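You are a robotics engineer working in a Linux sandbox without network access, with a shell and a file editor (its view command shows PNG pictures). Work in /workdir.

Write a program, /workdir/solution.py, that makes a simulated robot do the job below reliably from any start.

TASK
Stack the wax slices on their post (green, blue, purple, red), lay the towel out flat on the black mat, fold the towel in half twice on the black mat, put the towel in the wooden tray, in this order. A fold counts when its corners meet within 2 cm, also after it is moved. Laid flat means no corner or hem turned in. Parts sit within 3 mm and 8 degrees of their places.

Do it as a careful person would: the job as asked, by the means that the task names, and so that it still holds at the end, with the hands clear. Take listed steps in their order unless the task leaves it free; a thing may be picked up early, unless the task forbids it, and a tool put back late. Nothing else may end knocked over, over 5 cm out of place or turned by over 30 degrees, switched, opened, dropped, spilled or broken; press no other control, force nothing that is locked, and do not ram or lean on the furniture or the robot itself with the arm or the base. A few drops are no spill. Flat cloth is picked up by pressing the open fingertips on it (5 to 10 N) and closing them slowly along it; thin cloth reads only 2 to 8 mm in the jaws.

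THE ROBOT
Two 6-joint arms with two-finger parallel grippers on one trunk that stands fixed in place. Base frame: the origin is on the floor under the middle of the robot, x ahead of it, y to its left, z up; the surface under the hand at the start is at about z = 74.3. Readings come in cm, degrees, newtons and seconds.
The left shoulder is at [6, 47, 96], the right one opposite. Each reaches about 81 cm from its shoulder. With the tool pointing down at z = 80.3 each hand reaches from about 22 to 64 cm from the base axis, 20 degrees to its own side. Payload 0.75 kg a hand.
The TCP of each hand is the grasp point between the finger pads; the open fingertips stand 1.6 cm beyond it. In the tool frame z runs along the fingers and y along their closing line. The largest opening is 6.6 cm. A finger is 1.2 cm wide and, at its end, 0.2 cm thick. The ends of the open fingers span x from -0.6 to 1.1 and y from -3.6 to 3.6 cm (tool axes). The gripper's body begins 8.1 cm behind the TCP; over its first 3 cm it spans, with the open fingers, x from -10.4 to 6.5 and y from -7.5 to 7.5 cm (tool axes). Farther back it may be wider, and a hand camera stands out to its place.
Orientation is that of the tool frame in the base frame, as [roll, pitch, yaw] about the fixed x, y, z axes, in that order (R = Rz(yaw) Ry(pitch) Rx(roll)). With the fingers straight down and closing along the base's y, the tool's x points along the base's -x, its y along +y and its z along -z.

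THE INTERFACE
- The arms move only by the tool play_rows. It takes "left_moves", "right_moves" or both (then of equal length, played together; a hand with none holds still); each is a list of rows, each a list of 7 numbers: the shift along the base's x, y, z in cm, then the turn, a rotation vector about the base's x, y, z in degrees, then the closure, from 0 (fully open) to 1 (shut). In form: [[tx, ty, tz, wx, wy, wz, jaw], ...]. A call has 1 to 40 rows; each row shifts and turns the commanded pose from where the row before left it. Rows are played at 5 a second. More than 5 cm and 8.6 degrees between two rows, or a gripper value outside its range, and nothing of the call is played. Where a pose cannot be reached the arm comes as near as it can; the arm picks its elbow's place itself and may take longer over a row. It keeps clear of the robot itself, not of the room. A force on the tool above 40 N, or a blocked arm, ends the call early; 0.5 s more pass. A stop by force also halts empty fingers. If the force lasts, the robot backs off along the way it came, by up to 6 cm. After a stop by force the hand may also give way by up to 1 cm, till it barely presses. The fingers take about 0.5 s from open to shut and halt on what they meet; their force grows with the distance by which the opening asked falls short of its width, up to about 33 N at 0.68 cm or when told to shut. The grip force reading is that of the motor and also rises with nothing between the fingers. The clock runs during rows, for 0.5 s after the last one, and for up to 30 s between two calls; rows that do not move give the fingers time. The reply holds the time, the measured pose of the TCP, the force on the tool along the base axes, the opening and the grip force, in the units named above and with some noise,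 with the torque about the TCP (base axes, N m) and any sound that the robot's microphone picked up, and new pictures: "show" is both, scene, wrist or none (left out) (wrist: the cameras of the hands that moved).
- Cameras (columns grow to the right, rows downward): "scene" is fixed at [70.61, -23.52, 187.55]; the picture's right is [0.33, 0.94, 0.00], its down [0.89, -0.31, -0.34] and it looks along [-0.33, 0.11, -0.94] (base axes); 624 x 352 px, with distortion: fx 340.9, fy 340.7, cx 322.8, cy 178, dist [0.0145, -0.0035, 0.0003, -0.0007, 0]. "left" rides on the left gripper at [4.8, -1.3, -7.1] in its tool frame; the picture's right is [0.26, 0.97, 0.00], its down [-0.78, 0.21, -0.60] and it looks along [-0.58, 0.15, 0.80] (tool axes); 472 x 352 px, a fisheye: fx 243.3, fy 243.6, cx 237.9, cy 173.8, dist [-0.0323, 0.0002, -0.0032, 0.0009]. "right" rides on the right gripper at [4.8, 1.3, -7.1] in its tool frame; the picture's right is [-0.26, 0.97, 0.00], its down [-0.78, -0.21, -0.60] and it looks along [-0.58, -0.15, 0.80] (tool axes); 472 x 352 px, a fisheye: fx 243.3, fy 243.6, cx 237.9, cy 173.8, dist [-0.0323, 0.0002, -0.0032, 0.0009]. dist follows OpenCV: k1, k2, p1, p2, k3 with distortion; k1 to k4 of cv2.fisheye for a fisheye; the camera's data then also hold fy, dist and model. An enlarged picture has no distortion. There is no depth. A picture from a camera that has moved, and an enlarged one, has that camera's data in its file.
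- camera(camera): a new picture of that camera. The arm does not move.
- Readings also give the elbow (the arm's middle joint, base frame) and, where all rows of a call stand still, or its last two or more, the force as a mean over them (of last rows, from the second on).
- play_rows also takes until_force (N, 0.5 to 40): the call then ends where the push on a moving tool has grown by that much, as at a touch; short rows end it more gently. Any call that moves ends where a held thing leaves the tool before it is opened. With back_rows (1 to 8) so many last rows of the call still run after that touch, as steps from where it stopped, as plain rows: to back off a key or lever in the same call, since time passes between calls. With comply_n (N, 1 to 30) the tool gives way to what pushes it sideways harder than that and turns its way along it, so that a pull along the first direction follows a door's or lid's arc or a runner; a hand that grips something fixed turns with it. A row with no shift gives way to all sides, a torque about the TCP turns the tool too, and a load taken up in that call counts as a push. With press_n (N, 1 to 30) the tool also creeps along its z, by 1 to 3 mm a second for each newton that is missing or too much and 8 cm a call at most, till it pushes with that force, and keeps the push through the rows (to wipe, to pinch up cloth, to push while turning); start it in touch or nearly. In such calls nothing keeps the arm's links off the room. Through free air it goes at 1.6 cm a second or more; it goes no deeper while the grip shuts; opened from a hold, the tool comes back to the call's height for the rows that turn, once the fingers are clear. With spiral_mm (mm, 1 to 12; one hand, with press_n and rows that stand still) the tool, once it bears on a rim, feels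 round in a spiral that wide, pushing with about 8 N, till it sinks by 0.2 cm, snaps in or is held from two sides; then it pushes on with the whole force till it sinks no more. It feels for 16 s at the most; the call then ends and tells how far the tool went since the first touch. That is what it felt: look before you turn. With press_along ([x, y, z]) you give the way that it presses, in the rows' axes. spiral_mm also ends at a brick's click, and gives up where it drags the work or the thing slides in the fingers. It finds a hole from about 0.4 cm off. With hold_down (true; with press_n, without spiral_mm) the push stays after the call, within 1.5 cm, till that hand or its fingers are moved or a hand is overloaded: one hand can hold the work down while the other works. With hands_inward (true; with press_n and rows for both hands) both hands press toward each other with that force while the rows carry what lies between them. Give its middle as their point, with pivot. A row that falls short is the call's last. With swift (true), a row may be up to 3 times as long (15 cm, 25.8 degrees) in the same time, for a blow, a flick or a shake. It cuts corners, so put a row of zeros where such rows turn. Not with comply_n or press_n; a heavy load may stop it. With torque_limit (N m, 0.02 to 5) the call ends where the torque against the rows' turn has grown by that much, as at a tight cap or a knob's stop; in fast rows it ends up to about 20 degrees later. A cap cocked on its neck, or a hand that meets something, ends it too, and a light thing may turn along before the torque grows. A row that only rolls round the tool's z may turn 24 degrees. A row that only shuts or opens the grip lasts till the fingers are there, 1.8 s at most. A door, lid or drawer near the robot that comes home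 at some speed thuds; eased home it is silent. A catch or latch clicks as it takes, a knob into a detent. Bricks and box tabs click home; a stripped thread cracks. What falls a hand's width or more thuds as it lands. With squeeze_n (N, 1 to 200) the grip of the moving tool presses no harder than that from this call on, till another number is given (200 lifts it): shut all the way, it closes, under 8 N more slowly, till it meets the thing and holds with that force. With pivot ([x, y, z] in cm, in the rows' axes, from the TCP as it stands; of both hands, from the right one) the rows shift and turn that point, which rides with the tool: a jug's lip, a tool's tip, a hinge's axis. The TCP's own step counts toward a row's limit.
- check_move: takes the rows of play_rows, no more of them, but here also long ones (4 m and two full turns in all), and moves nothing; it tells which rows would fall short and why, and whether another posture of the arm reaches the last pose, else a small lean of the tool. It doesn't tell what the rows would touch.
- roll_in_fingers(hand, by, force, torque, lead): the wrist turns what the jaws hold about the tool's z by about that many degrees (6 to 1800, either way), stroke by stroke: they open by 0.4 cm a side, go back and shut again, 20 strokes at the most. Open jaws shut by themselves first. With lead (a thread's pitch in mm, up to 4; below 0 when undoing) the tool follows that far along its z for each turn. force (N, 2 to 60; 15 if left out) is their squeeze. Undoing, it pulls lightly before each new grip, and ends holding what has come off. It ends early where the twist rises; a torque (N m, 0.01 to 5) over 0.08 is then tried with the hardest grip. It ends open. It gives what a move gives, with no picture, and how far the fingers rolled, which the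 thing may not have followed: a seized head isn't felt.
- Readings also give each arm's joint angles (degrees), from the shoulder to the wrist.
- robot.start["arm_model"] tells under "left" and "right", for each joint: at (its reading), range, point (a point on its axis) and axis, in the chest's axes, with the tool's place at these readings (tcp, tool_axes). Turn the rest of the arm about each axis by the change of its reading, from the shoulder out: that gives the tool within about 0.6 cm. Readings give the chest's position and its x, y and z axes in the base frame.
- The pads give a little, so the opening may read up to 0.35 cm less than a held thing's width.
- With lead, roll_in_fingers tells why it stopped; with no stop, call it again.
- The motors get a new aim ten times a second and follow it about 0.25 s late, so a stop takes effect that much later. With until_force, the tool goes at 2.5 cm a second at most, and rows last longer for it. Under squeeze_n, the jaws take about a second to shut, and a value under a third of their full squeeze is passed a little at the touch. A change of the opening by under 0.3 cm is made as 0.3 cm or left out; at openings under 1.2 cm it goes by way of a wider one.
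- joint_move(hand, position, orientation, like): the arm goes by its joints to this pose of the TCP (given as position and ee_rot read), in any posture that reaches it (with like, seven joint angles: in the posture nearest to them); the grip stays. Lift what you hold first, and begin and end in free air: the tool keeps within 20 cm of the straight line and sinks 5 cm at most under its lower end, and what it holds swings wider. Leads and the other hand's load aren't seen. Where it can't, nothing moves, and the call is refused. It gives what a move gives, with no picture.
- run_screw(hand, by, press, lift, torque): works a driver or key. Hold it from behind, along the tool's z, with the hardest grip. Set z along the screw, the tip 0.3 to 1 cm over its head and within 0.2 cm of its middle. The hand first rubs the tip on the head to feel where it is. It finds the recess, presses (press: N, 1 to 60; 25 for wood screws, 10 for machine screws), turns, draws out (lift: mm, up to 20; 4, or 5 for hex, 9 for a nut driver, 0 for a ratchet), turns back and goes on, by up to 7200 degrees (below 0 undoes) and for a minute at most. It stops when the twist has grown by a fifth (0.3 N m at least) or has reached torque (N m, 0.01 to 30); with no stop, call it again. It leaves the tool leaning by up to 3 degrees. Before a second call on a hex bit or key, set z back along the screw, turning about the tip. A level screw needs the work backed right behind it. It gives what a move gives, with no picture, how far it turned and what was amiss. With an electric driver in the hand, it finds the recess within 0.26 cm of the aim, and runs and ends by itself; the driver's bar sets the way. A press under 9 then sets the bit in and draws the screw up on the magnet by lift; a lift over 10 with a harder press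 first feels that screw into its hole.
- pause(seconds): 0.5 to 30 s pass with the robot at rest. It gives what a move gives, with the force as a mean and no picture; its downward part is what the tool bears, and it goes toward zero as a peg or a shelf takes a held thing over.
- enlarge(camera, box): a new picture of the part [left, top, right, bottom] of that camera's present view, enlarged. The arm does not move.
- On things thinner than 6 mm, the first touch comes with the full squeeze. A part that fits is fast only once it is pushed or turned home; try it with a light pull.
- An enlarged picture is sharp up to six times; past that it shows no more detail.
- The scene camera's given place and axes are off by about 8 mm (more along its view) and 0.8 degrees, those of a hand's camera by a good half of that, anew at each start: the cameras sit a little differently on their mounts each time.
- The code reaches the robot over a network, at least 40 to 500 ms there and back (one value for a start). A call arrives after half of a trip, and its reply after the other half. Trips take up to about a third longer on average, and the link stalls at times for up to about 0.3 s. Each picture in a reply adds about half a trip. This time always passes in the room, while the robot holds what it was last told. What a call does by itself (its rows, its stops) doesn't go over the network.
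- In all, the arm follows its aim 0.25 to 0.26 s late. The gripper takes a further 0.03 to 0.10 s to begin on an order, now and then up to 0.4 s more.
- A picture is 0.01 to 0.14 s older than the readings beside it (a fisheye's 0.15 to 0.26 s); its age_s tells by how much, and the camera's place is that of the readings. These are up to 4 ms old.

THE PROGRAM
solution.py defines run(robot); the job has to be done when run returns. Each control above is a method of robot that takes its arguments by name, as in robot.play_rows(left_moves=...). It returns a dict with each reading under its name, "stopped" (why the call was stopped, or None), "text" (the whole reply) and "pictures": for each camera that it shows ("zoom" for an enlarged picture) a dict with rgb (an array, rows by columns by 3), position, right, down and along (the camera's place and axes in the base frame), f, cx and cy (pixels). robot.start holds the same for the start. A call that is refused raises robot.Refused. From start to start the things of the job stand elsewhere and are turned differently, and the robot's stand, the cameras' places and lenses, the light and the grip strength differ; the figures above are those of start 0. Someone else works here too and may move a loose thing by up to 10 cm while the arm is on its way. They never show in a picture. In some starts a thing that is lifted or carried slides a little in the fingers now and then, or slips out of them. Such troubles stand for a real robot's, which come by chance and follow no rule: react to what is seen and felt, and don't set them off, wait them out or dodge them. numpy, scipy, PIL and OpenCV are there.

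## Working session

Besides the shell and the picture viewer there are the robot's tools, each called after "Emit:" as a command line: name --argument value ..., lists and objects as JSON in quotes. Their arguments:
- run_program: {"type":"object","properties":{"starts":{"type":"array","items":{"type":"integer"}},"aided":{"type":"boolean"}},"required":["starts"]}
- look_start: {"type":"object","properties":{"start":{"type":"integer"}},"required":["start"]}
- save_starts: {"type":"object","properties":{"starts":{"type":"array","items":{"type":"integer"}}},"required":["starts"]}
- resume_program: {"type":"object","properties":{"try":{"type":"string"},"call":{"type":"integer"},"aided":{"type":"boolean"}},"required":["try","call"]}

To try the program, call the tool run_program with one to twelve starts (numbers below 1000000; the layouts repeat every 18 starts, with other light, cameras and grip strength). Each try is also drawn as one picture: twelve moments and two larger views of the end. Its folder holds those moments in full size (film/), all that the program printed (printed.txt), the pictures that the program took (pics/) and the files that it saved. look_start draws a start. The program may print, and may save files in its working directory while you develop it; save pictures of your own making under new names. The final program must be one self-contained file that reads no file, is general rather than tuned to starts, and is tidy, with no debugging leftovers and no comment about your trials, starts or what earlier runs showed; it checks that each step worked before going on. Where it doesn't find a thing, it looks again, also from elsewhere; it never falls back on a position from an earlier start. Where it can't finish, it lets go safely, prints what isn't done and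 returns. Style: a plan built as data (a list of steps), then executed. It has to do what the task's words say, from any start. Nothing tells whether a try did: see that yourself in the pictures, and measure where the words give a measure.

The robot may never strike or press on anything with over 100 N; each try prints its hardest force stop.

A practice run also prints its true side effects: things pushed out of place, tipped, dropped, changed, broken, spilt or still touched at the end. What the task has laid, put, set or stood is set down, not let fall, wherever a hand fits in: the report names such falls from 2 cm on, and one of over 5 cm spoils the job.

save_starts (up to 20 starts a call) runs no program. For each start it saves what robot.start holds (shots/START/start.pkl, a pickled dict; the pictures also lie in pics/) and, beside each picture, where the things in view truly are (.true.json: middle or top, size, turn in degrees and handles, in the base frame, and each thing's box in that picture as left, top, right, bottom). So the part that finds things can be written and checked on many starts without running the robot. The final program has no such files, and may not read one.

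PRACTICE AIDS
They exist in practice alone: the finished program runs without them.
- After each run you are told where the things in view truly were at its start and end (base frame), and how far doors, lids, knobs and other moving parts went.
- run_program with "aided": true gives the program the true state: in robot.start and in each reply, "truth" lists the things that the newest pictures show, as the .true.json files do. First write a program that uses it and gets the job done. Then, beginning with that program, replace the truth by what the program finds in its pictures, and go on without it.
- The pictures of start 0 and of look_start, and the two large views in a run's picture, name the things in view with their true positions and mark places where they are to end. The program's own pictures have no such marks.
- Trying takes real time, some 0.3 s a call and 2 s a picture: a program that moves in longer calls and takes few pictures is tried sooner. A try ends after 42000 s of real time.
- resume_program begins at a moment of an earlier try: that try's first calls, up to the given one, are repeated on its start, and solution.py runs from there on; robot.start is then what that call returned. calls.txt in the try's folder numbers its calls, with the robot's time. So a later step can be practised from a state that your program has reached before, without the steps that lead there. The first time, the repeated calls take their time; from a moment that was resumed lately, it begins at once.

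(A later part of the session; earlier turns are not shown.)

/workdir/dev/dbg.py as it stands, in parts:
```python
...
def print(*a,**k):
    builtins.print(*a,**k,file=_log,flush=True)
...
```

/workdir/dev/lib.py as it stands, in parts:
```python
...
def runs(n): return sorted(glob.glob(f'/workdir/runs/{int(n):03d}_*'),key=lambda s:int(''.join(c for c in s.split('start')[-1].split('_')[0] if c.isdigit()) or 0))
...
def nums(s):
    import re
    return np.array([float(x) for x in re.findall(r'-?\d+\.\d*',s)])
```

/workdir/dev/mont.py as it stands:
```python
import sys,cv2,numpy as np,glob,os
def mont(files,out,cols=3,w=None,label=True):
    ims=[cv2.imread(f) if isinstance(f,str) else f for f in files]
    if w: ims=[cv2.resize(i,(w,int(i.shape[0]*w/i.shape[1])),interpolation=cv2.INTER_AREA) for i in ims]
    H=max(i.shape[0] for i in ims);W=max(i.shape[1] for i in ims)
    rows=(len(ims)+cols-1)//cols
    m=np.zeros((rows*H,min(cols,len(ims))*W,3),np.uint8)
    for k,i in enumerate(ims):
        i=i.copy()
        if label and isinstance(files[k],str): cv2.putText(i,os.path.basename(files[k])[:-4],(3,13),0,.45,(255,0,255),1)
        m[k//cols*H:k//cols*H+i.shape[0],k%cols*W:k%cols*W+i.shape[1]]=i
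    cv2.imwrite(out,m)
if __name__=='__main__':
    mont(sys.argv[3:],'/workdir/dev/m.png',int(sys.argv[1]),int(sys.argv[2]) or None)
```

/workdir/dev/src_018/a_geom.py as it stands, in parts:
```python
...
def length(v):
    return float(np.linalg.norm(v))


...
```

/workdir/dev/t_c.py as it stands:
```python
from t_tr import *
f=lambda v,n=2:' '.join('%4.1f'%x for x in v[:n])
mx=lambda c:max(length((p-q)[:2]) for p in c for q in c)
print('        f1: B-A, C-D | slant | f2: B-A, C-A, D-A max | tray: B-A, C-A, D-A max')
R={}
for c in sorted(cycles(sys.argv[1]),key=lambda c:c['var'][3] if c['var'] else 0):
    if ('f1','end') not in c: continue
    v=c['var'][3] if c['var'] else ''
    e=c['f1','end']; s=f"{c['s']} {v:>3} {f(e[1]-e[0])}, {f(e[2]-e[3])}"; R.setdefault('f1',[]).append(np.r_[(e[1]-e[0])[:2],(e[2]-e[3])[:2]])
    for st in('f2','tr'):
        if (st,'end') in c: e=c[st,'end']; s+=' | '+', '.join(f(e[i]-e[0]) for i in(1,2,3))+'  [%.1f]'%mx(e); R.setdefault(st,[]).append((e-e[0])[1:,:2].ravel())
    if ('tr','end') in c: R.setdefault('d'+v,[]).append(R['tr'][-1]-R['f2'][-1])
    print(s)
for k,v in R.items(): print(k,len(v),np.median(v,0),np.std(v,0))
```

Emit:
run_program --starts '[12,13,14,15,16,17,18,19,20,21,28,29]' --aided true

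```text
start 12: the program ran to its end; ended at 1279 s after 831 calls; force stops 1, the hardest at 44 N; side effects: none; picture: runs/019_start12/film.png
truly, at the start (base frame, cm): stepped ring post middle [36.3, 28.0, 78.7], turned -175.0 degrees; wax ring slice middle [27.2, 33.0, 74.6], turned -53.0 degrees; wax ring slice middle [35.0, 47.9, 74.6], turned 92.0 degrees; wax ring slice middle [39.7, 42.5, 74.6], turned 22.0 degrees; wax ring slice middle [32.7, 37.5, 74.6], turned -105.0 degrees; towel middle [57.5, 39.6, 76.0], its own corners [[49.4, 48.9, 78.3], [50.0, 32.2, 79.6], [66.9, 30.7, 78.2], [66.2, 49.6, 74.7]], 37% lying open; black mat top [48.5, 0.0, 74.3], turned -90.0 degrees; wooden tray top [49.8, -36.2, 74.5], turned -94.0 degrees; washing tub middle [57.7, 39.6, 76.5], turned -86.0 degrees
truly, at the end (base frame, cm): stepped ring post middle [36.3, 28.0, 78.7], turned -175.0 degrees; wax ring slice middle [27.2, 33.0, 74.6], turned -53.0 degrees; wax ring slice middle [35.0, 47.9, 74.6], turned 92.0 degrees; wax ring slice middle [39.7, 42.5, 74.6], turned 22.0 degrees; wax ring slice middle [32.7, 37.5, 74.6], turned -105.0 degrees; towel middle [43.5, -1.3, 74.6], its own corners [[29.0, 17.0, 74.6], [57.0, 16.5, 74.7], [57.6, -18.7, 74.9], [29.9, -18.6, 75.0]], 100% lying open; black mat top [48.5, 0.0, 74.3], turned -90.0 degrees; wooden tray top [49.9, -36.9, 74.5], turned -95.0 degrees; wooden tray middle [49.9, -36.9, 75.2], turned -95.0 degrees; washing tub middle [57.6, 39.7, 76.5], turned -86.0 degrees

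start 13: the program ran to its end; ended at 1176 s after 698 calls; force stops 0; side effects: none; picture: runs/019_start13/film.png
truly, at the start (base frame, cm): stepped ring post middle [32.4, 34.6, 78.7], turned -72.0 degrees; wax ring slice middle [27.8, 25.7, 74.6], turned 138.0 degrees; wax ring slice middle [40.7, 46.0, 74.6], turned 146.0 degrees; wax ring slice middle [41.9, 52.5, 74.6], turned -12.0 degrees; wax ring slice middle [26.1, 51.6, 74.6], turned -177.0 degrees; towel middle [60.7, 38.4, 76.0], its own corners [[57.9, 50.4, 78.3], [50.5, 35.3, 79.6], [64.9, 26.1, 78.2], [73.0, 43.2, 74.7]], 38% lying open; black mat top [48.5, 0.0, 74.3], turned -90.0 degrees; wooden tray top [42.2, -40.5, 74.5], turned -115.0 degrees; washing tub middle [60.8, 38.3, 76.5], turned -114.0 degrees
truly, at the end (base frame, cm): stepped ring post middle [32.4, 34.6, 78.7], turned -72.0 degrees; wax ring slice middle [27.8, 25.7, 74.6], turned 138.0 degrees; wax ring slice middle [40.7, 46.0, 74.6], turned 146.0 degrees; wax ring slice middle [41.9, 52.5, 74.6], turned -12.0 degrees; wax ring slice middle [26.1, 51.6, 74.6], turned -177.0 degrees; towel middle [36.8, 0.5, 75.6], its own corners [[29.9, 8.3, 74.6], [29.2, 8.1, 75.1], [29.3, 8.6, 76.0], [30.0, 7.8, 76.7]], 28% lying open; black mat top [48.5, 0.0, 74.3], turned -90.0 degrees; wooden tray top [42.0, -40.8, 74.5], turned -115.0 degrees; wooden tray middle [42.0, -40.8, 75.2], turned -115.0 degrees; red tape gun middle [44.9, 83.5, 76.9], turned 10.0 degrees

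start 14: the program ran to its end; ended at 1312 s after 733 calls; force stops 0; side effects: none; picture: runs/019_start14/film.png
truly, at the start (base frame, cm): stepped ring post middle [30.1, 27.7, 78.7], turned -84.0 degrees; wax ring slice middle [36.7, 51.0, 74.6], turned 111.0 degrees; wax ring slice middle [32.5, 42.2, 74.6], turned -163.0 degrees; wax ring slice middle [28.0, 36.3, 74.6], turned -120.0 degrees; wax ring slice middle [40.9, 40.5, 74.6], turned 52.0 degrees; towel middle [61.8, 37.5, 76.0], its own corners [[52.5, 45.6, 78.3], [55.4, 29.1, 79.6], [72.5, 30.1, 78.2], [69.0, 48.7, 74.7]], 38% lying open; black mat top [48.5, 0.0, 74.3], turned -90.0 degrees; wooden tray top [39.5, -39.7, 74.5], turned -97.0 degrees; washing tub middle [62.0, 37.6, 76.5], turned -78.0 degrees
truly, at the end (base frame, cm): stepped ring post middle [30.1, 27.7, 78.7], turned -84.0 degrees; wax ring slice middle [36.7, 51.0, 74.6], turned 111.0 degrees; wax ring slice middle [32.5, 42.2, 74.6], turned -163.0 degrees; wax ring slice middle [28.0, 36.3, 74.6], turned -120.0 degrees; wax ring slice middle [40.9, 40.5, 74.6], turned 52.0 degrees; towel middle [43.0, -2.6, 74.6], its own corners [[28.9, 16.2, 74.7], [57.0, 14.4, 75.6], [56.5, -20.4, 75.4], [28.9, -19.4, 74.6]], 100% lying open; black mat top [48.5, 0.0, 74.3], turned -90.0 degrees; wooden tray top [39.5, -39.9, 74.5], turned -97.0 degrees; wooden tray middle [39.5, -39.9, 75.2], turned -97.0 degrees; red tape gun middle [44.9, 83.5, 76.9], turned 10.0 degrees

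start 15: the program ran to its end; ended at 1258 s after 758 calls; force stops 0; side effects: none; picture: runs/019_start15/film.png
truly, at the start (base frame, cm): stepped ring post middle [35.2, 34.8, 78.7], turned -65.0 degrees; wax ring slice middle [43.6, 48.1, 74.6], turned 179.0 degrees; wax ring slice middle [26.7, 52.5, 74.6], turned 118.0 degrees; wax ring slice middle [36.7, 44.1, 74.6], turned -74.0 degrees; wax ring slice middle [33.7, 52.2, 74.6], turned 143.0 degrees; towel middle [59.0, 37.5, 76.0], its own corners [[52.7, 48.1, 78.3], [50.3, 31.5, 79.6], [66.8, 27.1, 78.2], [69.3, 45.9, 74.7]], 37% lying open; black mat top [48.5, 0.0, 74.3], turned -90.0 degrees; wooden tray top [49.9, -40.8, 74.5], turned -81.0 degrees; washing tub middle [59.2, 37.5, 76.5], turned -96.0 degrees
truly, at the end (base frame, cm): stepped ring post middle [35.2, 34.8, 78.7], turned -65.0 degrees; wax ring slice middle [43.6, 48.1, 74.6], turned 179.0 degrees; wax ring slice middle [26.7, 52.5, 74.6], turned 118.0 degrees; wax ring slice middle [36.7, 44.1, 74.6], turned -74.0 degrees; wax ring slice middle [33.7, 52.2, 74.6], turned 143.0 degrees; towel middle [43.3, -1.7, 74.6], its own corners [[56.6, -21.1, 74.6], [29.4, -18.9, 74.6], [30.1, 16.4, 74.9], [57.7, 13.3, 75.5]], 99% lying open; black mat top [48.5, 0.0, 74.3], turned -90.0 degrees; wooden tray top [50.0, -41.3, 74.5], turned -80.0 degrees; wooden tray middle [50.0, -41.3, 75.2], turned -80.0 degrees; red tape gun middle [44.9, 83.5, 76.9], turned 10.0 degrees

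start 16: the program ran to its end; ended at 1146 s after 705 calls; force stops 0; side effects: none; picture: runs/019_start16/film.png
truly, at the start (base frame, cm): stepped ring post middle [35.2, 14.2, 78.7], turned -106.0 degrees; wax ring slice middle [30.7, 31.7, 74.6], turned 166.0 degrees; wax ring slice middle [37.5, 30.2, 74.6], turned -95.0 degrees; wax ring slice middle [36.8, 23.6, 74.6], turned 153.0 degrees; wax ring slice middle [29.4, 23.0, 74.6], turned -16.0 degrees; towel middle [62.5, 21.3, 76.0], its own corners [[54.7, 30.8, 78.3], [54.8, 14.1, 79.6], [71.7, 12.2, 78.2], [71.5, 31.1, 74.7]], 38% lying open; black mat top [48.5, -15.0, 74.3], turned -90.0 degrees; wooden tray top [41.0, -54.2, 74.5], turned -84.0 degrees; washing tub middle [62.7, 21.3, 76.5], turned -88.0 degrees
truly, at the end (base frame, cm): stepped ring post middle [36.5, 11.9, 78.7], turned -107.0 degrees; wax ring slice middle [30.7, 31.7, 74.6], turned 166.0 degrees; wax ring slice middle [37.5, 30.2, 74.6], turned -95.0 degrees; wax ring slice middle [36.8, 23.6, 74.6], turned 153.0 degrees; wax ring slice middle [29.4, 23.0, 74.6], turned -16.0 degrees; towel middle [43.9, -13.3, 74.6], its own corners [[29.7, 5.5, 74.6], [57.2, 3.4, 75.8], [57.7, -30.5, 74.7], [30.2, -30.6, 74.8]], 100% lying open; black mat top [48.5, -15.0, 74.3], turned -90.0 degrees; wooden tray top [41.2, -54.5, 74.5], turned -84.0 degrees; wooden tray middle [41.2, -54.5, 75.2], turned -84.0 degrees; red tape gun middle [44.9, 68.5, 76.9], turned 10.0 degrees; white carton back bottom flap middle [34.9, 94.6, 75.1], turned to 0.0 degrees (shut 90.0, open 0.0)
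truly, parts that move: white carton right bottom flap turns from 90 (shut) to 0 (open) degrees: -0 at the start, -0 to -0 on the way, -0 at the end; white carton back bottom flap turns from 90 (shut) to 0 (open) degrees: 0 at the start, 0 to 0 on the way, 0 at the end; white carton right wall turns from 90 (shut) to 0 (open) degrees: 2 at the start, 2 to 2 on the way, 2 at the end; white carton back wall turns from 90 (shut) to 0 (open) degrees: 178 at the start, 178 to 178 on the way, 178 at the end

start 17: the program ran to its end; ended at 1142 s after 606 calls; force stops 1, the hardest at 40 N; side effects: none; picture: runs/019_start17/film.png
truly, at the start (base frame, cm): stepped ring post middle [32.5, 19.4, 78.7], turned -95.0 degrees; wax ring slice middle [38.5, 30.2, 74.6], turned -107.0 degrees; wax ring slice middle [29.6, 42.2, 74.6], turned -106.0 degrees; wax ring slice middle [32.3, 26.9, 74.6], turned -93.0 degrees; wax ring slice middle [31.4, 33.5, 74.6], turned 43.0 degrees; towel middle [60.5, 28.3, 76.0], its own corners [[52.1, 37.2, 78.3], [53.3, 20.5, 79.6], [70.3, 19.7, 78.2], [68.8, 38.6, 74.7]], 38% lying open; black mat top [48.5, -10.0, 74.3], turned -90.0 degrees; wooden tray top [46.2, -49.3, 74.5], turned -79.0 degrees; washing tub middle [60.7, 28.3, 76.5], turned -84.0 degrees; red tape gun middle [44.9, 73.5, 76.9], turned 10.0 degrees
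truly, at the end (base frame, cm): stepped ring post middle [32.5, 19.4, 78.7], turned -95.0 degrees; wax ring slice middle [38.5, 30.2, 74.6], turned -107.0 degrees; wax ring slice middle [29.6, 42.2, 74.6], turned -106.0 degrees; wax ring slice middle [32.3, 26.9, 74.6], turned -93.0 degrees; wax ring slice middle [31.4, 33.5, 74.6], turned 43.0 degrees; towel middle [44.4, -10.7, 74.6], its own corners [[60.6, 6.4, 74.6], [33.1, 8.4, 75.0], [29.4, -27.5, 74.6], [57.4, -28.2, 75.2]], 100% lying open; black mat top [48.5, -10.0, 74.3], turned -90.0 degrees; wooden tray top [46.2, -49.3, 74.5], turned -79.0 degrees; red tape gun middle [44.9, 73.5, 76.9], turned 10.0 degrees; wooden tray middle [46.2, -49.3, 75.2], turned -79.0 degrees; white carton right bottom flap middle [35.3, 96.6, 74.4], turned to -0.0 degrees (shut 90.0, open 0.0)
truly, parts that move: white carton right bottom flap turns from 90 (shut) to 0 (open) degrees: -0 at the start, -0 to -0 on the way, -0 at the end; white carton back bottom flap turns from 90 (shut) to 0 (open) degrees: 0 at the start, 0 to 0 on the way, 0 at the end; white carton right wall turns from 90 (shut) to 0 (open) degrees: 2 at the start, 2 to 2 on the way, 2 at the end

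start 18: the program ran to its end; ended at 1402 s after 749 calls; force stops 1, the hardest at 40 N; side effects: none; picture: runs/019_start18/film.png
truly, at the start (base frame, cm): stepped ring post middle [26.9, 22.3, 78.7], turned 158.0 degrees; wax ring slice middle [36.7, 22.1, 74.6], turned -35.0 degrees; wax ring slice middle [36.1, 31.9, 74.6], turned -65.0 degrees; wax ring slice middle [40.1, 39.3, 74.6], turned 171.0 degrees; wax ring slice middle [28.0, 38.2, 74.6], turned -97.0 degrees; towel middle [58.0, 34.2, 76.0], its own corners [[52.7, 45.3, 78.3], [48.8, 29.0, 79.6], [64.9, 23.2, 78.2], [69.0, 41.7, 74.7]], 38% lying open; black mat top [48.5, -5.0, 74.3], turned -90.0 degrees; wooden tray top [48.5, -46.0, 74.5], turned -98.0 degrees; washing tub middle [58.2, 34.2, 76.5], turned -101.0 degrees
truly, at the end (base frame, cm): stepped ring post middle [26.9, 22.3, 78.7], turned 158.0 degrees; wax ring slice middle [36.7, 22.1, 74.6], turned -35.0 degrees; wax ring slice middle [36.1, 31.9, 74.6], turned -65.0 degrees; wax ring slice middle [40.1, 39.3, 74.6], turned 171.0 degrees; wax ring slice middle [28.0, 38.2, 74.6], turned -97.0 degrees; towel middle [43.6, -6.1, 74.6], its own corners [[58.1, 11.8, 75.3], [31.0, 12.5, 75.2], [29.6, -23.5, 74.6], [57.4, -23.2, 75.2]], 100% lying open; black mat top [48.5, -5.0, 74.3], turned -90.0 degrees; wooden tray top [48.5, -46.3, 74.5], turned -98.0 degrees; wooden tray middle [48.5, -46.3, 75.2], turned -98.0 degrees; red tape gun middle [44.9, 78.5, 76.9], turned 10.0 degrees

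start 19: the program ran to its end; ended at 1536 s after 866 calls; force stops 0; side effects: none; picture: runs/019_start19/film.png
truly, at the start (base frame, cm): stepped ring post middle [40.6, 28.2, 78.7], turned 93.0 degrees; wax ring slice middle [38.7, 52.4, 74.6], turned 159.0 degrees; wax ring slice middle [34.0, 38.8, 74.6], turned -140.0 degrees; wax ring slice middle [35.9, 46.5, 74.6], turned 55.0 degrees; wax ring slice middle [42.6, 42.0, 74.6], turned 164.0 degrees; towel middle [65.2, 38.6, 76.0], its own corners [[54.7, 45.0, 78.3], [60.4, 29.2, 79.6], [77.0, 33.1, 78.2], [70.4, 50.8, 74.7]], 38% lying open; black mat top [53.5, 0.0, 74.3], turned -90.0 degrees; wooden tray top [47.7, -40.9, 74.5], turned -100.0 degrees
truly, at the end (base frame, cm): stepped ring post middle [40.6, 28.2, 78.7], turned 93.0 degrees; wax ring slice middle [38.7, 52.4, 74.6], turned 159.0 degrees; wax ring slice middle [34.0, 38.8, 74.6], turned -140.0 degrees; wax ring slice middle [35.9, 46.5, 74.6], turned 55.0 degrees; wax ring slice middle [42.6, 42.0, 74.6], turned 164.0 degrees; towel middle [48.7, -2.4, 74.6], its own corners [[34.7, 16.2, 75.0], [62.4, 14.4, 75.6], [62.4, -20.2, 74.8], [34.7, -19.3, 74.7]], 100% lying open; black mat top [53.5, 0.0, 74.3], turned -90.0 degrees; wooden tray top [47.6, -41.4, 74.5], turned -100.0 degrees; wooden tray middle [47.6, -41.4, 75.2], turned -100.0 degrees

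start 20: the program ran to its end; ended at 1173 s after 663 calls; force stops 0; side effects: none; picture: runs/019_start20/film.png
truly, at the start (base frame, cm): stepped ring post middle [38.9, 26.3, 78.7], turned 0.0 degrees; wax ring slice middle [45.3, 42.4, 74.6], turned 171.0 degrees; wax ring slice middle [39.1, 48.8, 74.6], turned 129.0 degrees; wax ring slice middle [30.4, 25.7, 74.6], turned -126.0 degrees; wax ring slice middle [39.8, 34.8, 74.6], turned 164.0 degrees; towel middle [62.5, 30.8, 76.0], its own corners [[55.5, 40.9, 78.3], [54.2, 24.2, 79.6], [70.9, 20.9, 78.2], [72.3, 39.8, 74.7]], 38% lying open; black mat top [53.5, -5.0, 74.3], turned -90.0 degrees; wooden tray top [50.4, -45.8, 74.5], turned -95.0 degrees; washing tub middle [62.7, 30.8, 76.5], turned -93.0 degrees
truly, at the end (base frame, cm): stepped ring post middle [38.9, 26.3, 78.7], turned 0.0 degrees; wax ring slice middle [45.3, 42.4, 74.6], turned 171.0 degrees; wax ring slice middle [39.1, 48.8, 74.6], turned 129.0 degrees; wax ring slice middle [30.4, 25.7, 74.6], turned -126.0 degrees; wax ring slice middle [39.8, 34.8, 74.6], turned 164.0 degrees; towel middle [47.9, -6.2, 74.6], its own corners [[62.1, -24.6, 75.3], [34.9, -24.3, 74.6], [34.2, 11.5, 74.6], [61.5, 10.3, 75.4]], 100% lying open; black mat top [53.5, -5.0, 74.3], turned -90.0 degrees; wooden tray top [50.4, -45.8, 74.5], turned -95.0 degrees; wooden tray middle [50.4, -45.8, 75.2], turned -95.0 degrees; red tape gun middle [49.9, 78.5, 76.9], turned 10.0 degrees

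start 21: the program ran to its end; ended at 1149 s after 703 calls; force stops 0; side effects: none; picture: runs/019_start21/film.png
truly, at the start (base frame, cm): stepped ring post middle [32.0, 20.3, 78.7], turned -123.0 degrees; wax ring slice middle [38.8, 35.0, 74.6], turned -143.0 degrees; wax ring slice middle [27.4, 40.7, 74.6], turned -116.0 degrees; wax ring slice middle [30.6, 34.8, 74.6], turned -62.0 degrees; wax ring slice middle [34.6, 29.0, 74.6], turned 113.0 degrees; towel middle [55.2, 28.1, 76.0], its own corners [[49.0, 38.7, 78.3], [46.4, 22.2, 79.6], [62.8, 17.6, 78.2], [65.6, 36.4, 74.7]], 38% lying open; black mat top [48.5, -10.0, 74.3], turned -90.0 degrees; wooden tray top [40.7, -48.4, 74.5], turned -76.0 degrees; washing tub middle [55.4, 28.1, 76.5], turned -97.0 degrees
truly, at the end (base frame, cm): stepped ring post middle [32.0, 20.3, 78.7], turned -123.0 degrees; wax ring slice middle [38.8, 35.0, 74.6], turned -143.0 degrees; wax ring slice middle [27.4, 40.7, 74.6], turned -116.0 degrees; wax ring slice middle [30.6, 34.8, 74.6], turned -62.0 degrees; wax ring slice middle [34.6, 29.0, 74.6], turned 113.0 degrees; towel middle [43.5, -10.0, 74.6], its own corners [[29.1, 8.7, 74.6], [56.7, 8.3, 75.0], [57.0, -27.4, 75.0], [29.7, -27.1, 74.6]], 100% lying open; black mat top [48.5, -10.0, 74.3], turned -90.0 degrees; wooden tray top [40.9, -49.0, 74.5], turned -76.0 degrees; wooden tray middle [40.9, -49.0, 75.2], turned -76.0 degrees; red tape gun middle [44.9, 73.5, 76.9], turned 10.0 degrees

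start 28: the program ran to its end; ended at 1275 s after 708 calls; force stops 1, the hardest at 46 N; side effects: none; picture: runs/019_start28/film.png
truly, at the start (base frame, cm): stepped ring post middle [29.2, 25.4, 78.7], turned -85.0 degrees; wax ring slice middle [38.6, 33.3, 74.6], turned 136.0 degrees; wax ring slice middle [34.9, 17.5, 74.6], turned -54.0 degrees; wax ring slice middle [29.0, 41.6, 74.6], turned 6.0 degrees; wax ring slice middle [29.2, 33.3, 74.6], turned -96.0 degrees; towel middle [55.4, 30.4, 76.0], its own corners [[51.7, 42.1, 78.3], [45.6, 26.5, 79.6], [60.7, 18.5, 78.2], [67.4, 36.2, 74.7]], 38% lying open; black mat top [48.5, -10.0, 74.3], turned -90.0 degrees; wooden tray top [40.3, -49.1, 74.5], turned -82.0 degrees; washing tub middle [55.6, 30.3, 76.5], turned -109.0 degrees
truly, at the end (base frame, cm): stepped ring post middle [29.2, 25.4, 78.7], turned -85.0 degrees; wax ring slice middle [38.6, 33.3, 74.6], turned 136.0 degrees; wax ring slice middle [34.9, 17.5, 74.6], turned -54.0 degrees; wax ring slice middle [29.0, 41.6, 74.6], turned 6.0 degrees; wax ring slice middle [29.2, 33.3, 74.6], turned -96.0 degrees; towel middle [44.8, -11.5, 74.6], its own corners [[57.0, 8.1, 74.9], [30.0, 5.5, 74.6], [34.1, -30.0, 75.5], [61.0, -26.8, 74.6]], 99% lying open; black mat top [48.5, -10.0, 74.3], turned -90.0 degrees; wooden tray top [40.5, -49.8, 74.5], turned -83.0 degrees; wooden tray middle [40.5, -49.8, 75.2], turned -83.0 degrees; red tape gun middle [44.9, 73.5, 76.9], turned 10.0 degrees
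truly, parts that move: white carton right wall turns from 90 (shut) to 0 (open) degrees: 2 at the start, 2 to 2 on the way, 2 at the end; white carton back bottom flap turns from 90 (shut) to 0 (open) degrees: 0 at the start, 0 to 0 on the way, 0 at the end; white carton right bottom flap turns from 90 (shut) to 0 (open) degrees: -0 at the start, -0 to -0 on the way, -0 at the end

start 29: the program ran to its end; ended at 679 s after 391 calls; force stops 0; side effects: none; picture: runs/019_start29/film.png
truly, at the start (base frame, cm): stepped ring post middle [45.0, 28.4, 78.7], turned -83.0 degrees; wax ring slice middle [49.3, 47.6, 74.6], turned 131.0 degrees; wax ring slice middle [41.1, 38.4, 74.6], turned 164.0 degrees; wax ring slice middle [38.9, 48.8, 74.6], turned 139.0 degrees; wax ring slice middle [46.8, 40.9, 74.6], turned -125.0 degrees; towel middle [67.8, 37.3, 76.0], its own corners [[59.1, 46.0, 78.3], [60.8, 29.3, 79.6], [77.9, 29.1, 78.2], [75.7, 47.9, 74.7]], 38% lying open; black mat top [58.5, 0.0, 74.3], turned -90.0 degrees; wooden tray top [56.6, -41.0, 74.5], turned -77.0 degrees
truly, at the end (base frame, cm): stepped ring post middle [45.0, 28.4, 78.7], turned -83.0 degrees; wax ring slice middle [49.3, 47.6, 74.6], turned 131.0 degrees; wax ring slice middle [41.1, 38.4, 74.6], turned 164.0 degrees; wax ring slice middle [38.9, 48.8, 74.6], turned 139.0 degrees; wax ring slice middle [46.8, 40.9, 74.6], turned -125.0 degrees; towel middle [54.0, -4.1, 74.6], its own corners [[68.8, 12.8, 74.6], [41.1, 14.7, 74.6], [40.6, -20.6, 74.6], [67.2, -22.1, 75.3]], 99% lying open; black mat top [58.5, 0.0, 74.3], turned -90.0 degrees; wooden tray top [56.5, -41.0, 74.5], turned -77.0 degrees; wooden tray middle [56.5, -41.0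, 75.2], turned -77.0 degrees; red tape gun middle [54.9, 83.5, 76.9], turned 10.0 degrees
```

```bash
cd /workdir/dev; cat > t_s.py <<'E'
from lib import *
import re
f=lambda v:'%4.1f %4.1f'%tuple(v[:2])
for r in runs(sys.argv[1]):
    s=r.split('start')[-1]; gaps=[]; out=''; fresh=False
    for l in open(r+'/log.txt'):
        if l.startswith('GAP'): gaps.append(l.split()[2])
        elif l.startswith('LAID'): out+='\n'+s+' '
        elif l.startswith('DID'):
            fresh='True' in l
            if not fresh: out+=' FAIL-'+l.split()[-2]
        elif l.startswith('CHECK'): ok='ok' if 'True' in l else 'NO'; g=' '.join(gaps); gaps=[]
        elif l.startswith('OFFSETS') and fresh:
            n=nums(l); fresh=False
            if 'once' in l: out+=f'{f(n)}, {f(n[3:])} [{length(n[:2]):.1f} {length(n[3:5]):.1f}|{g}] {ok}'
            else: out+=f' || {f(n)}, {f(n[3:6]+n[6:9])}, {f(n[6:])} [{n[9]}|{g}] {ok}'
        elif re.match('[a-z]|Not',l): out+=' <'+l.strip()[:40]+'>'
    print(out.strip('\n'))
E
python3 t_s.py 19; python3 t_c.py 19 | tail -4
```

```text
12 -2.8 -0.4, -1.1  1.0 [2.8 1.5|2.93 1.47] NO
12 -1.0 -0.3, -1.2  1.1 [1.0 1.6|0.65 1.65] ok FAIL-again || -1.1 -1.6, -0.4 -0.4,  0.6 -1.8 [1.9|1.96] NO
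12  0.0 -0.5,  0.5  1.0 [0.5 1.1|0.99 1.19] ok ||  0.5 -1.0,  0.9  0.9, -0.3 -1.3 [2.5|2.62] NO
12 -3.2  0.4, -2.3  1.6 [3.2 2.8|3.0 2.9] NO
12 -0.4 -0.4,  0.2  1.1 [0.6 1.1|0.57 1.14] ok ||  0.0 -0.6,  0.4  0.9, -0.2 -1.0 [2.0|2.05] NO
12  <Not done: lay the towel out flat, fold t>
13  0.4 -0.1, -0.9  1.8 [0.4 2.0|1.04 2.06] NO
13 -1.3  0.2, -0.6  1.6 [1.3 1.7|1.43 1.97] ok || -1.3 -0.1, -0.8 -0.4, -0.3 -0.6 [1.3|1.52] ok || -0.6  0.7, -0.2  0.4, -0.5 -0.6 [1.3|1.33] ok
13 -0.5 -0.8,  0.2  2.0 [0.9 2.0|0.98 2.02] NO
13 -0.8  0.0, -0.7  1.2 [0.8 1.4|0.0 1.43] ok || -0.7 -0.2, -0.6  0.3,  0.1 -0.5 [1.1|1.12] ok <Not done: lay the towel out flat, fold t>
14 -0.1 -0.2, -0.2  1.4 [0.2 1.4|0.0 1.35] ok ||  0.3  0.2,  0.6  1.4,  0.2  0.0 [1.5|1.3] ok ||  0.5  0.2,  1.1  1.2,  0.1 -0.5 [2.0|1.64] ok
14  0.2  0.8,  0.1  1.8 [0.8 1.8|0.0 2.04] NO
14 -0.6 -0.5, -0.4  1.1 [0.8 1.2|0.0 1.3] ok || -0.2 -0.7,  0.7  1.4,  1.2  0.4 [2.3|1.58] ok || -0.2 -0.5,  0.8  2.0,  0.6  0.9 [2.7|2.79] NO
14 -1.2  1.6, -1.0  3.1 [2.0 3.3|1.1 3.2] NO
14  <Not done: lay the towel out flat, fold t>
15 -0.3 -0.1, -0.3  1.3 [0.3 1.3|0.82 1.64] ok ||  0.2 -0.4, -0.4  0.3, -0.3 -0.7 [1.0|1.05] ok ||  0.4 -0.1,  0.1  1.0, -0.1 -0.8 [1.8|1.86] ok
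15 -2.0 -0.1, -0.6  1.8 [2.0 1.9|4.1 1.9] NO
15 -0.6 -0.3, -0.5  0.9 [0.7 1.0|0.7 1.07] ok || -0.4 -0.5,  0.3  1.4, -0.2 -0.3 [2.0|2.05] NO
15 -0.3 -0.3,  0.2  1.7 [0.4 1.7|0.49 1.77] ok FAIL-again || -0.2 -0.2, -1.0 -0.6, -1.3 -0.8 [1.5|1.46] ok ||  0.0 -0.1, -0.8 -1.1, -1.9 -2.0 [2.8|2.67] NO
15  <Not done: lay the towel out flat, fold t>
16  1.0 -0.1, -0.5  1.0 [1.0 1.1|1.33 1.11] ok ||  1.1 -0.1,  0.3  0.4,  0.7 -0.4 [1.1|] NO
16 -0.4 -0.3, -0.3  1.0 [0.5 1.0|0.69 1.01] ok || -0.3 -0.2, -1.0 -2.0, -6.0 -10.5 [12.1|] NO
16 -1.0 -0.2, -0.9  1.2 [1.0 1.5|2.53 1.5] NO
16 -0.1 -0.2, -0.6  0.9 [0.2 1.1|0.7 1.16] ok ||  0.1 -0.4, -0.6 -0.5,  0.2 -0.9 [0.9|1.01] ok ||  0.4  0.3, -0.1  0.6,  0.2 -0.2 [0.9|0.94] ok
16 -1.6 -1.4, -1.0  0.9 [2.1 1.3|2.25 1.35] NO
16  <Not done: lay the towel out flat, fold t>
17 -0.9  0.6, -0.6  1.4 [1.1 1.5|1.11 1.51] ok || -1.0  0.0, -0.7 -1.2,  0.1 -1.8 [2.1|2.09] NO FAIL-flat
17 -0.1  0.1, -0.1  1.0 [0.1 1.0|1.32 1.1] ok ||  0.1  0.2,  0.0 -1.6,  0.7 -1.6 [1.9|1.95] NO
17  <Not done: lay the towel out flat, fold t>
18  0.0 -0.1, -1.1  1.4 [0.1 1.8|0.11 1.77] ok FAIL-again ||  0.5 -0.1, -0.1 -0.5,  0.9 -0.9 [1.3|1.42] ok ||  0.3  0.0, -0.2  0.0, -0.1 -0.8 [0.9|0.85] ok
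18 -1.5  0.5, -0.7  1.3 [1.6 1.5|1.74 1.55] ok || -1.5  0.3, -0.8 -0.1, -0.6 -1.0 [1.6|1.75] ok || -1.2  0.8, -0.9 -0.1, -0.8 -0.7 [1.6|1.03] ok
18  0.4  0.0, -0.6  1.3 [0.4 1.4|0.46 1.54] ok FAIL-again ||  0.2 -1.8,  0.8  0.3,  0.8 -1.8 [2.2|2.19] NO
18  <Not done: lay the towel out flat, fold t>
19 -1.7 -0.9, -2.6  0.9 [1.9 2.8|3.9 2.87] NO
19 -0.2  0.8,  0.2  1.5 [0.8 1.5|1.64 1.64] ok || -0.4  0.5,  0.4  0.4,  0.3 -0.7 [1.4|1.78] ok || -0.6  0.5,  0.2  0.8, -0.7 -0.1 [1.3|1.35] ok
19 -0.1  1.9, -0.8  2.7 [1.9 2.8|1.46 2.88] NO
19  0.8 -0.2, -0.3  1.9 [0.8 1.9|1.48 1.82] ok ||  0.9  0.0,  1.1 -0.2,  1.0  0.1 [1.1|1.56] ok ||  1.0  0.0,  1.2  0.3,  0.7  0.2 [1.2|0.75] ok
19  <Not done: lay the towel out flat, fold t>
20  0.0 -0.3,  0.2  0.9 [0.3 0.9|0.33 0.95] ok ||  0.6 -1.2,  0.6  0.1,  0.1 -1.7 [1.9|1.93] NO
20 -1.2 -1.2, -0.4  1.1 [1.7 1.2|1.64 1.14] ok || -1.2 -1.0, -0.1  0.2,  0.7 -0.9 [1.9|2.99] NO
20 -0.4 -0.4, -0.4  1.4 [0.6 1.5|1.34 1.38] ok || -0.3 -1.3, -0.5 -0.9,  0.0 -2.4 [2.4|2.58] NO
20  <Not done: lay the towel out flat, fold t>
21  0.0 -0.2, -0.8  1.1 [0.2 1.4|0.21 1.36] ok ||  0.1  0.1, -0.3  1.3,  0.1  0.8 [1.3|1.55] ok ||  0.3  0.5, -0.1  1.8,  0.0  1.1 [1.8|1.83] ok
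21 -0.9  0.2, -0.1  2.0 [0.9 2.0|0.0 2.07] NO
21  0.0 -0.4, -1.2  1.1 [0.4 1.6|0.41 1.63] ok ||  0.4 -0.9, -0.2  0.3,  0.2 -1.0 [1.4|1.44] ok ||  0.6 -0.5, -0.1  0.6,  0.1 -1.0 [1.6|1.64] ok
21 -0.2 -0.9,  0.1  1.3 [0.9 1.3|0.98 1.41] ok ||  0.1 -1.0,  0.5  0.4, -0.1 -1.9 [2.4|2.45] NO
21  <Not done: lay the towel out flat, fold t>
28  0.1 -0.7, -0.6  1.1 [0.7 1.3|0.84 1.32] ok ||  0.3 -0.8, -0.3 -0.3,  0.4 -1.4 [1.5|1.59] ok ||  0.4 -0.5,  0.0 -0.3,  0.1 -1.6 [1.6|1.54] ok
28 -1.1 -1.1, -0.1  1.2 [1.6 1.2|1.57 1.22] ok || -1.1 -0.4, -0.9 -0.2, -0.1 -1.5 [1.5|1.64] ok || -0.9 -0.5, -0.7 -0.2, -0.6 -2.1 [2.2|1.92] ok
28 -1.7 -0.9, -0.7  0.8 [1.9 1.1|2.02 1.05] NO
28 -0.9 -1.3, -0.2  2.1 [1.6 2.1|1.69 2.14] NO
28  <Not done: lay the towel out flat, fold t>
29  0.6  0.1,  0.2  1.5 [0.6 1.5|0.71 1.48] ok ||  0.7 -0.7,  0.8  1.0,  0.1 -0.8 [1.9|1.84] NO
29  FAIL-once
29  FAIL-once
29  FAIL-once
29  FAIL-once
29  FAIL-once
29  FAIL-once
29  FAIL-once
29  FAIL-once
29  FAIL-once
29  FAIL-once
29  FAIL-once
29  FAIL-once
29  FAIL-once
29  FAIL-once
29  FAIL-once
29  <Not done: fold the towel once, fold the >
f1 43 [-0.4 -0.2 -0.5  1.3] [0.87 0.66 0.61 0.48]
f2 29 [ 0.1 -0.4 -0.1  0.2  0.1 -0.9] [0.68 0.57 0.62 0.85 1.24 1.89]
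tr 14 [ 0.3   0.   -0.1   0.5  -0.05 -0.65] [0.61 0.44 0.62 0.81 0.64 0.91]
d 14 [ 0.2   0.25  0.2   0.45 -0.25  0.05] [0.21 0.26 0.24 0.42 0.34 0.49]
```

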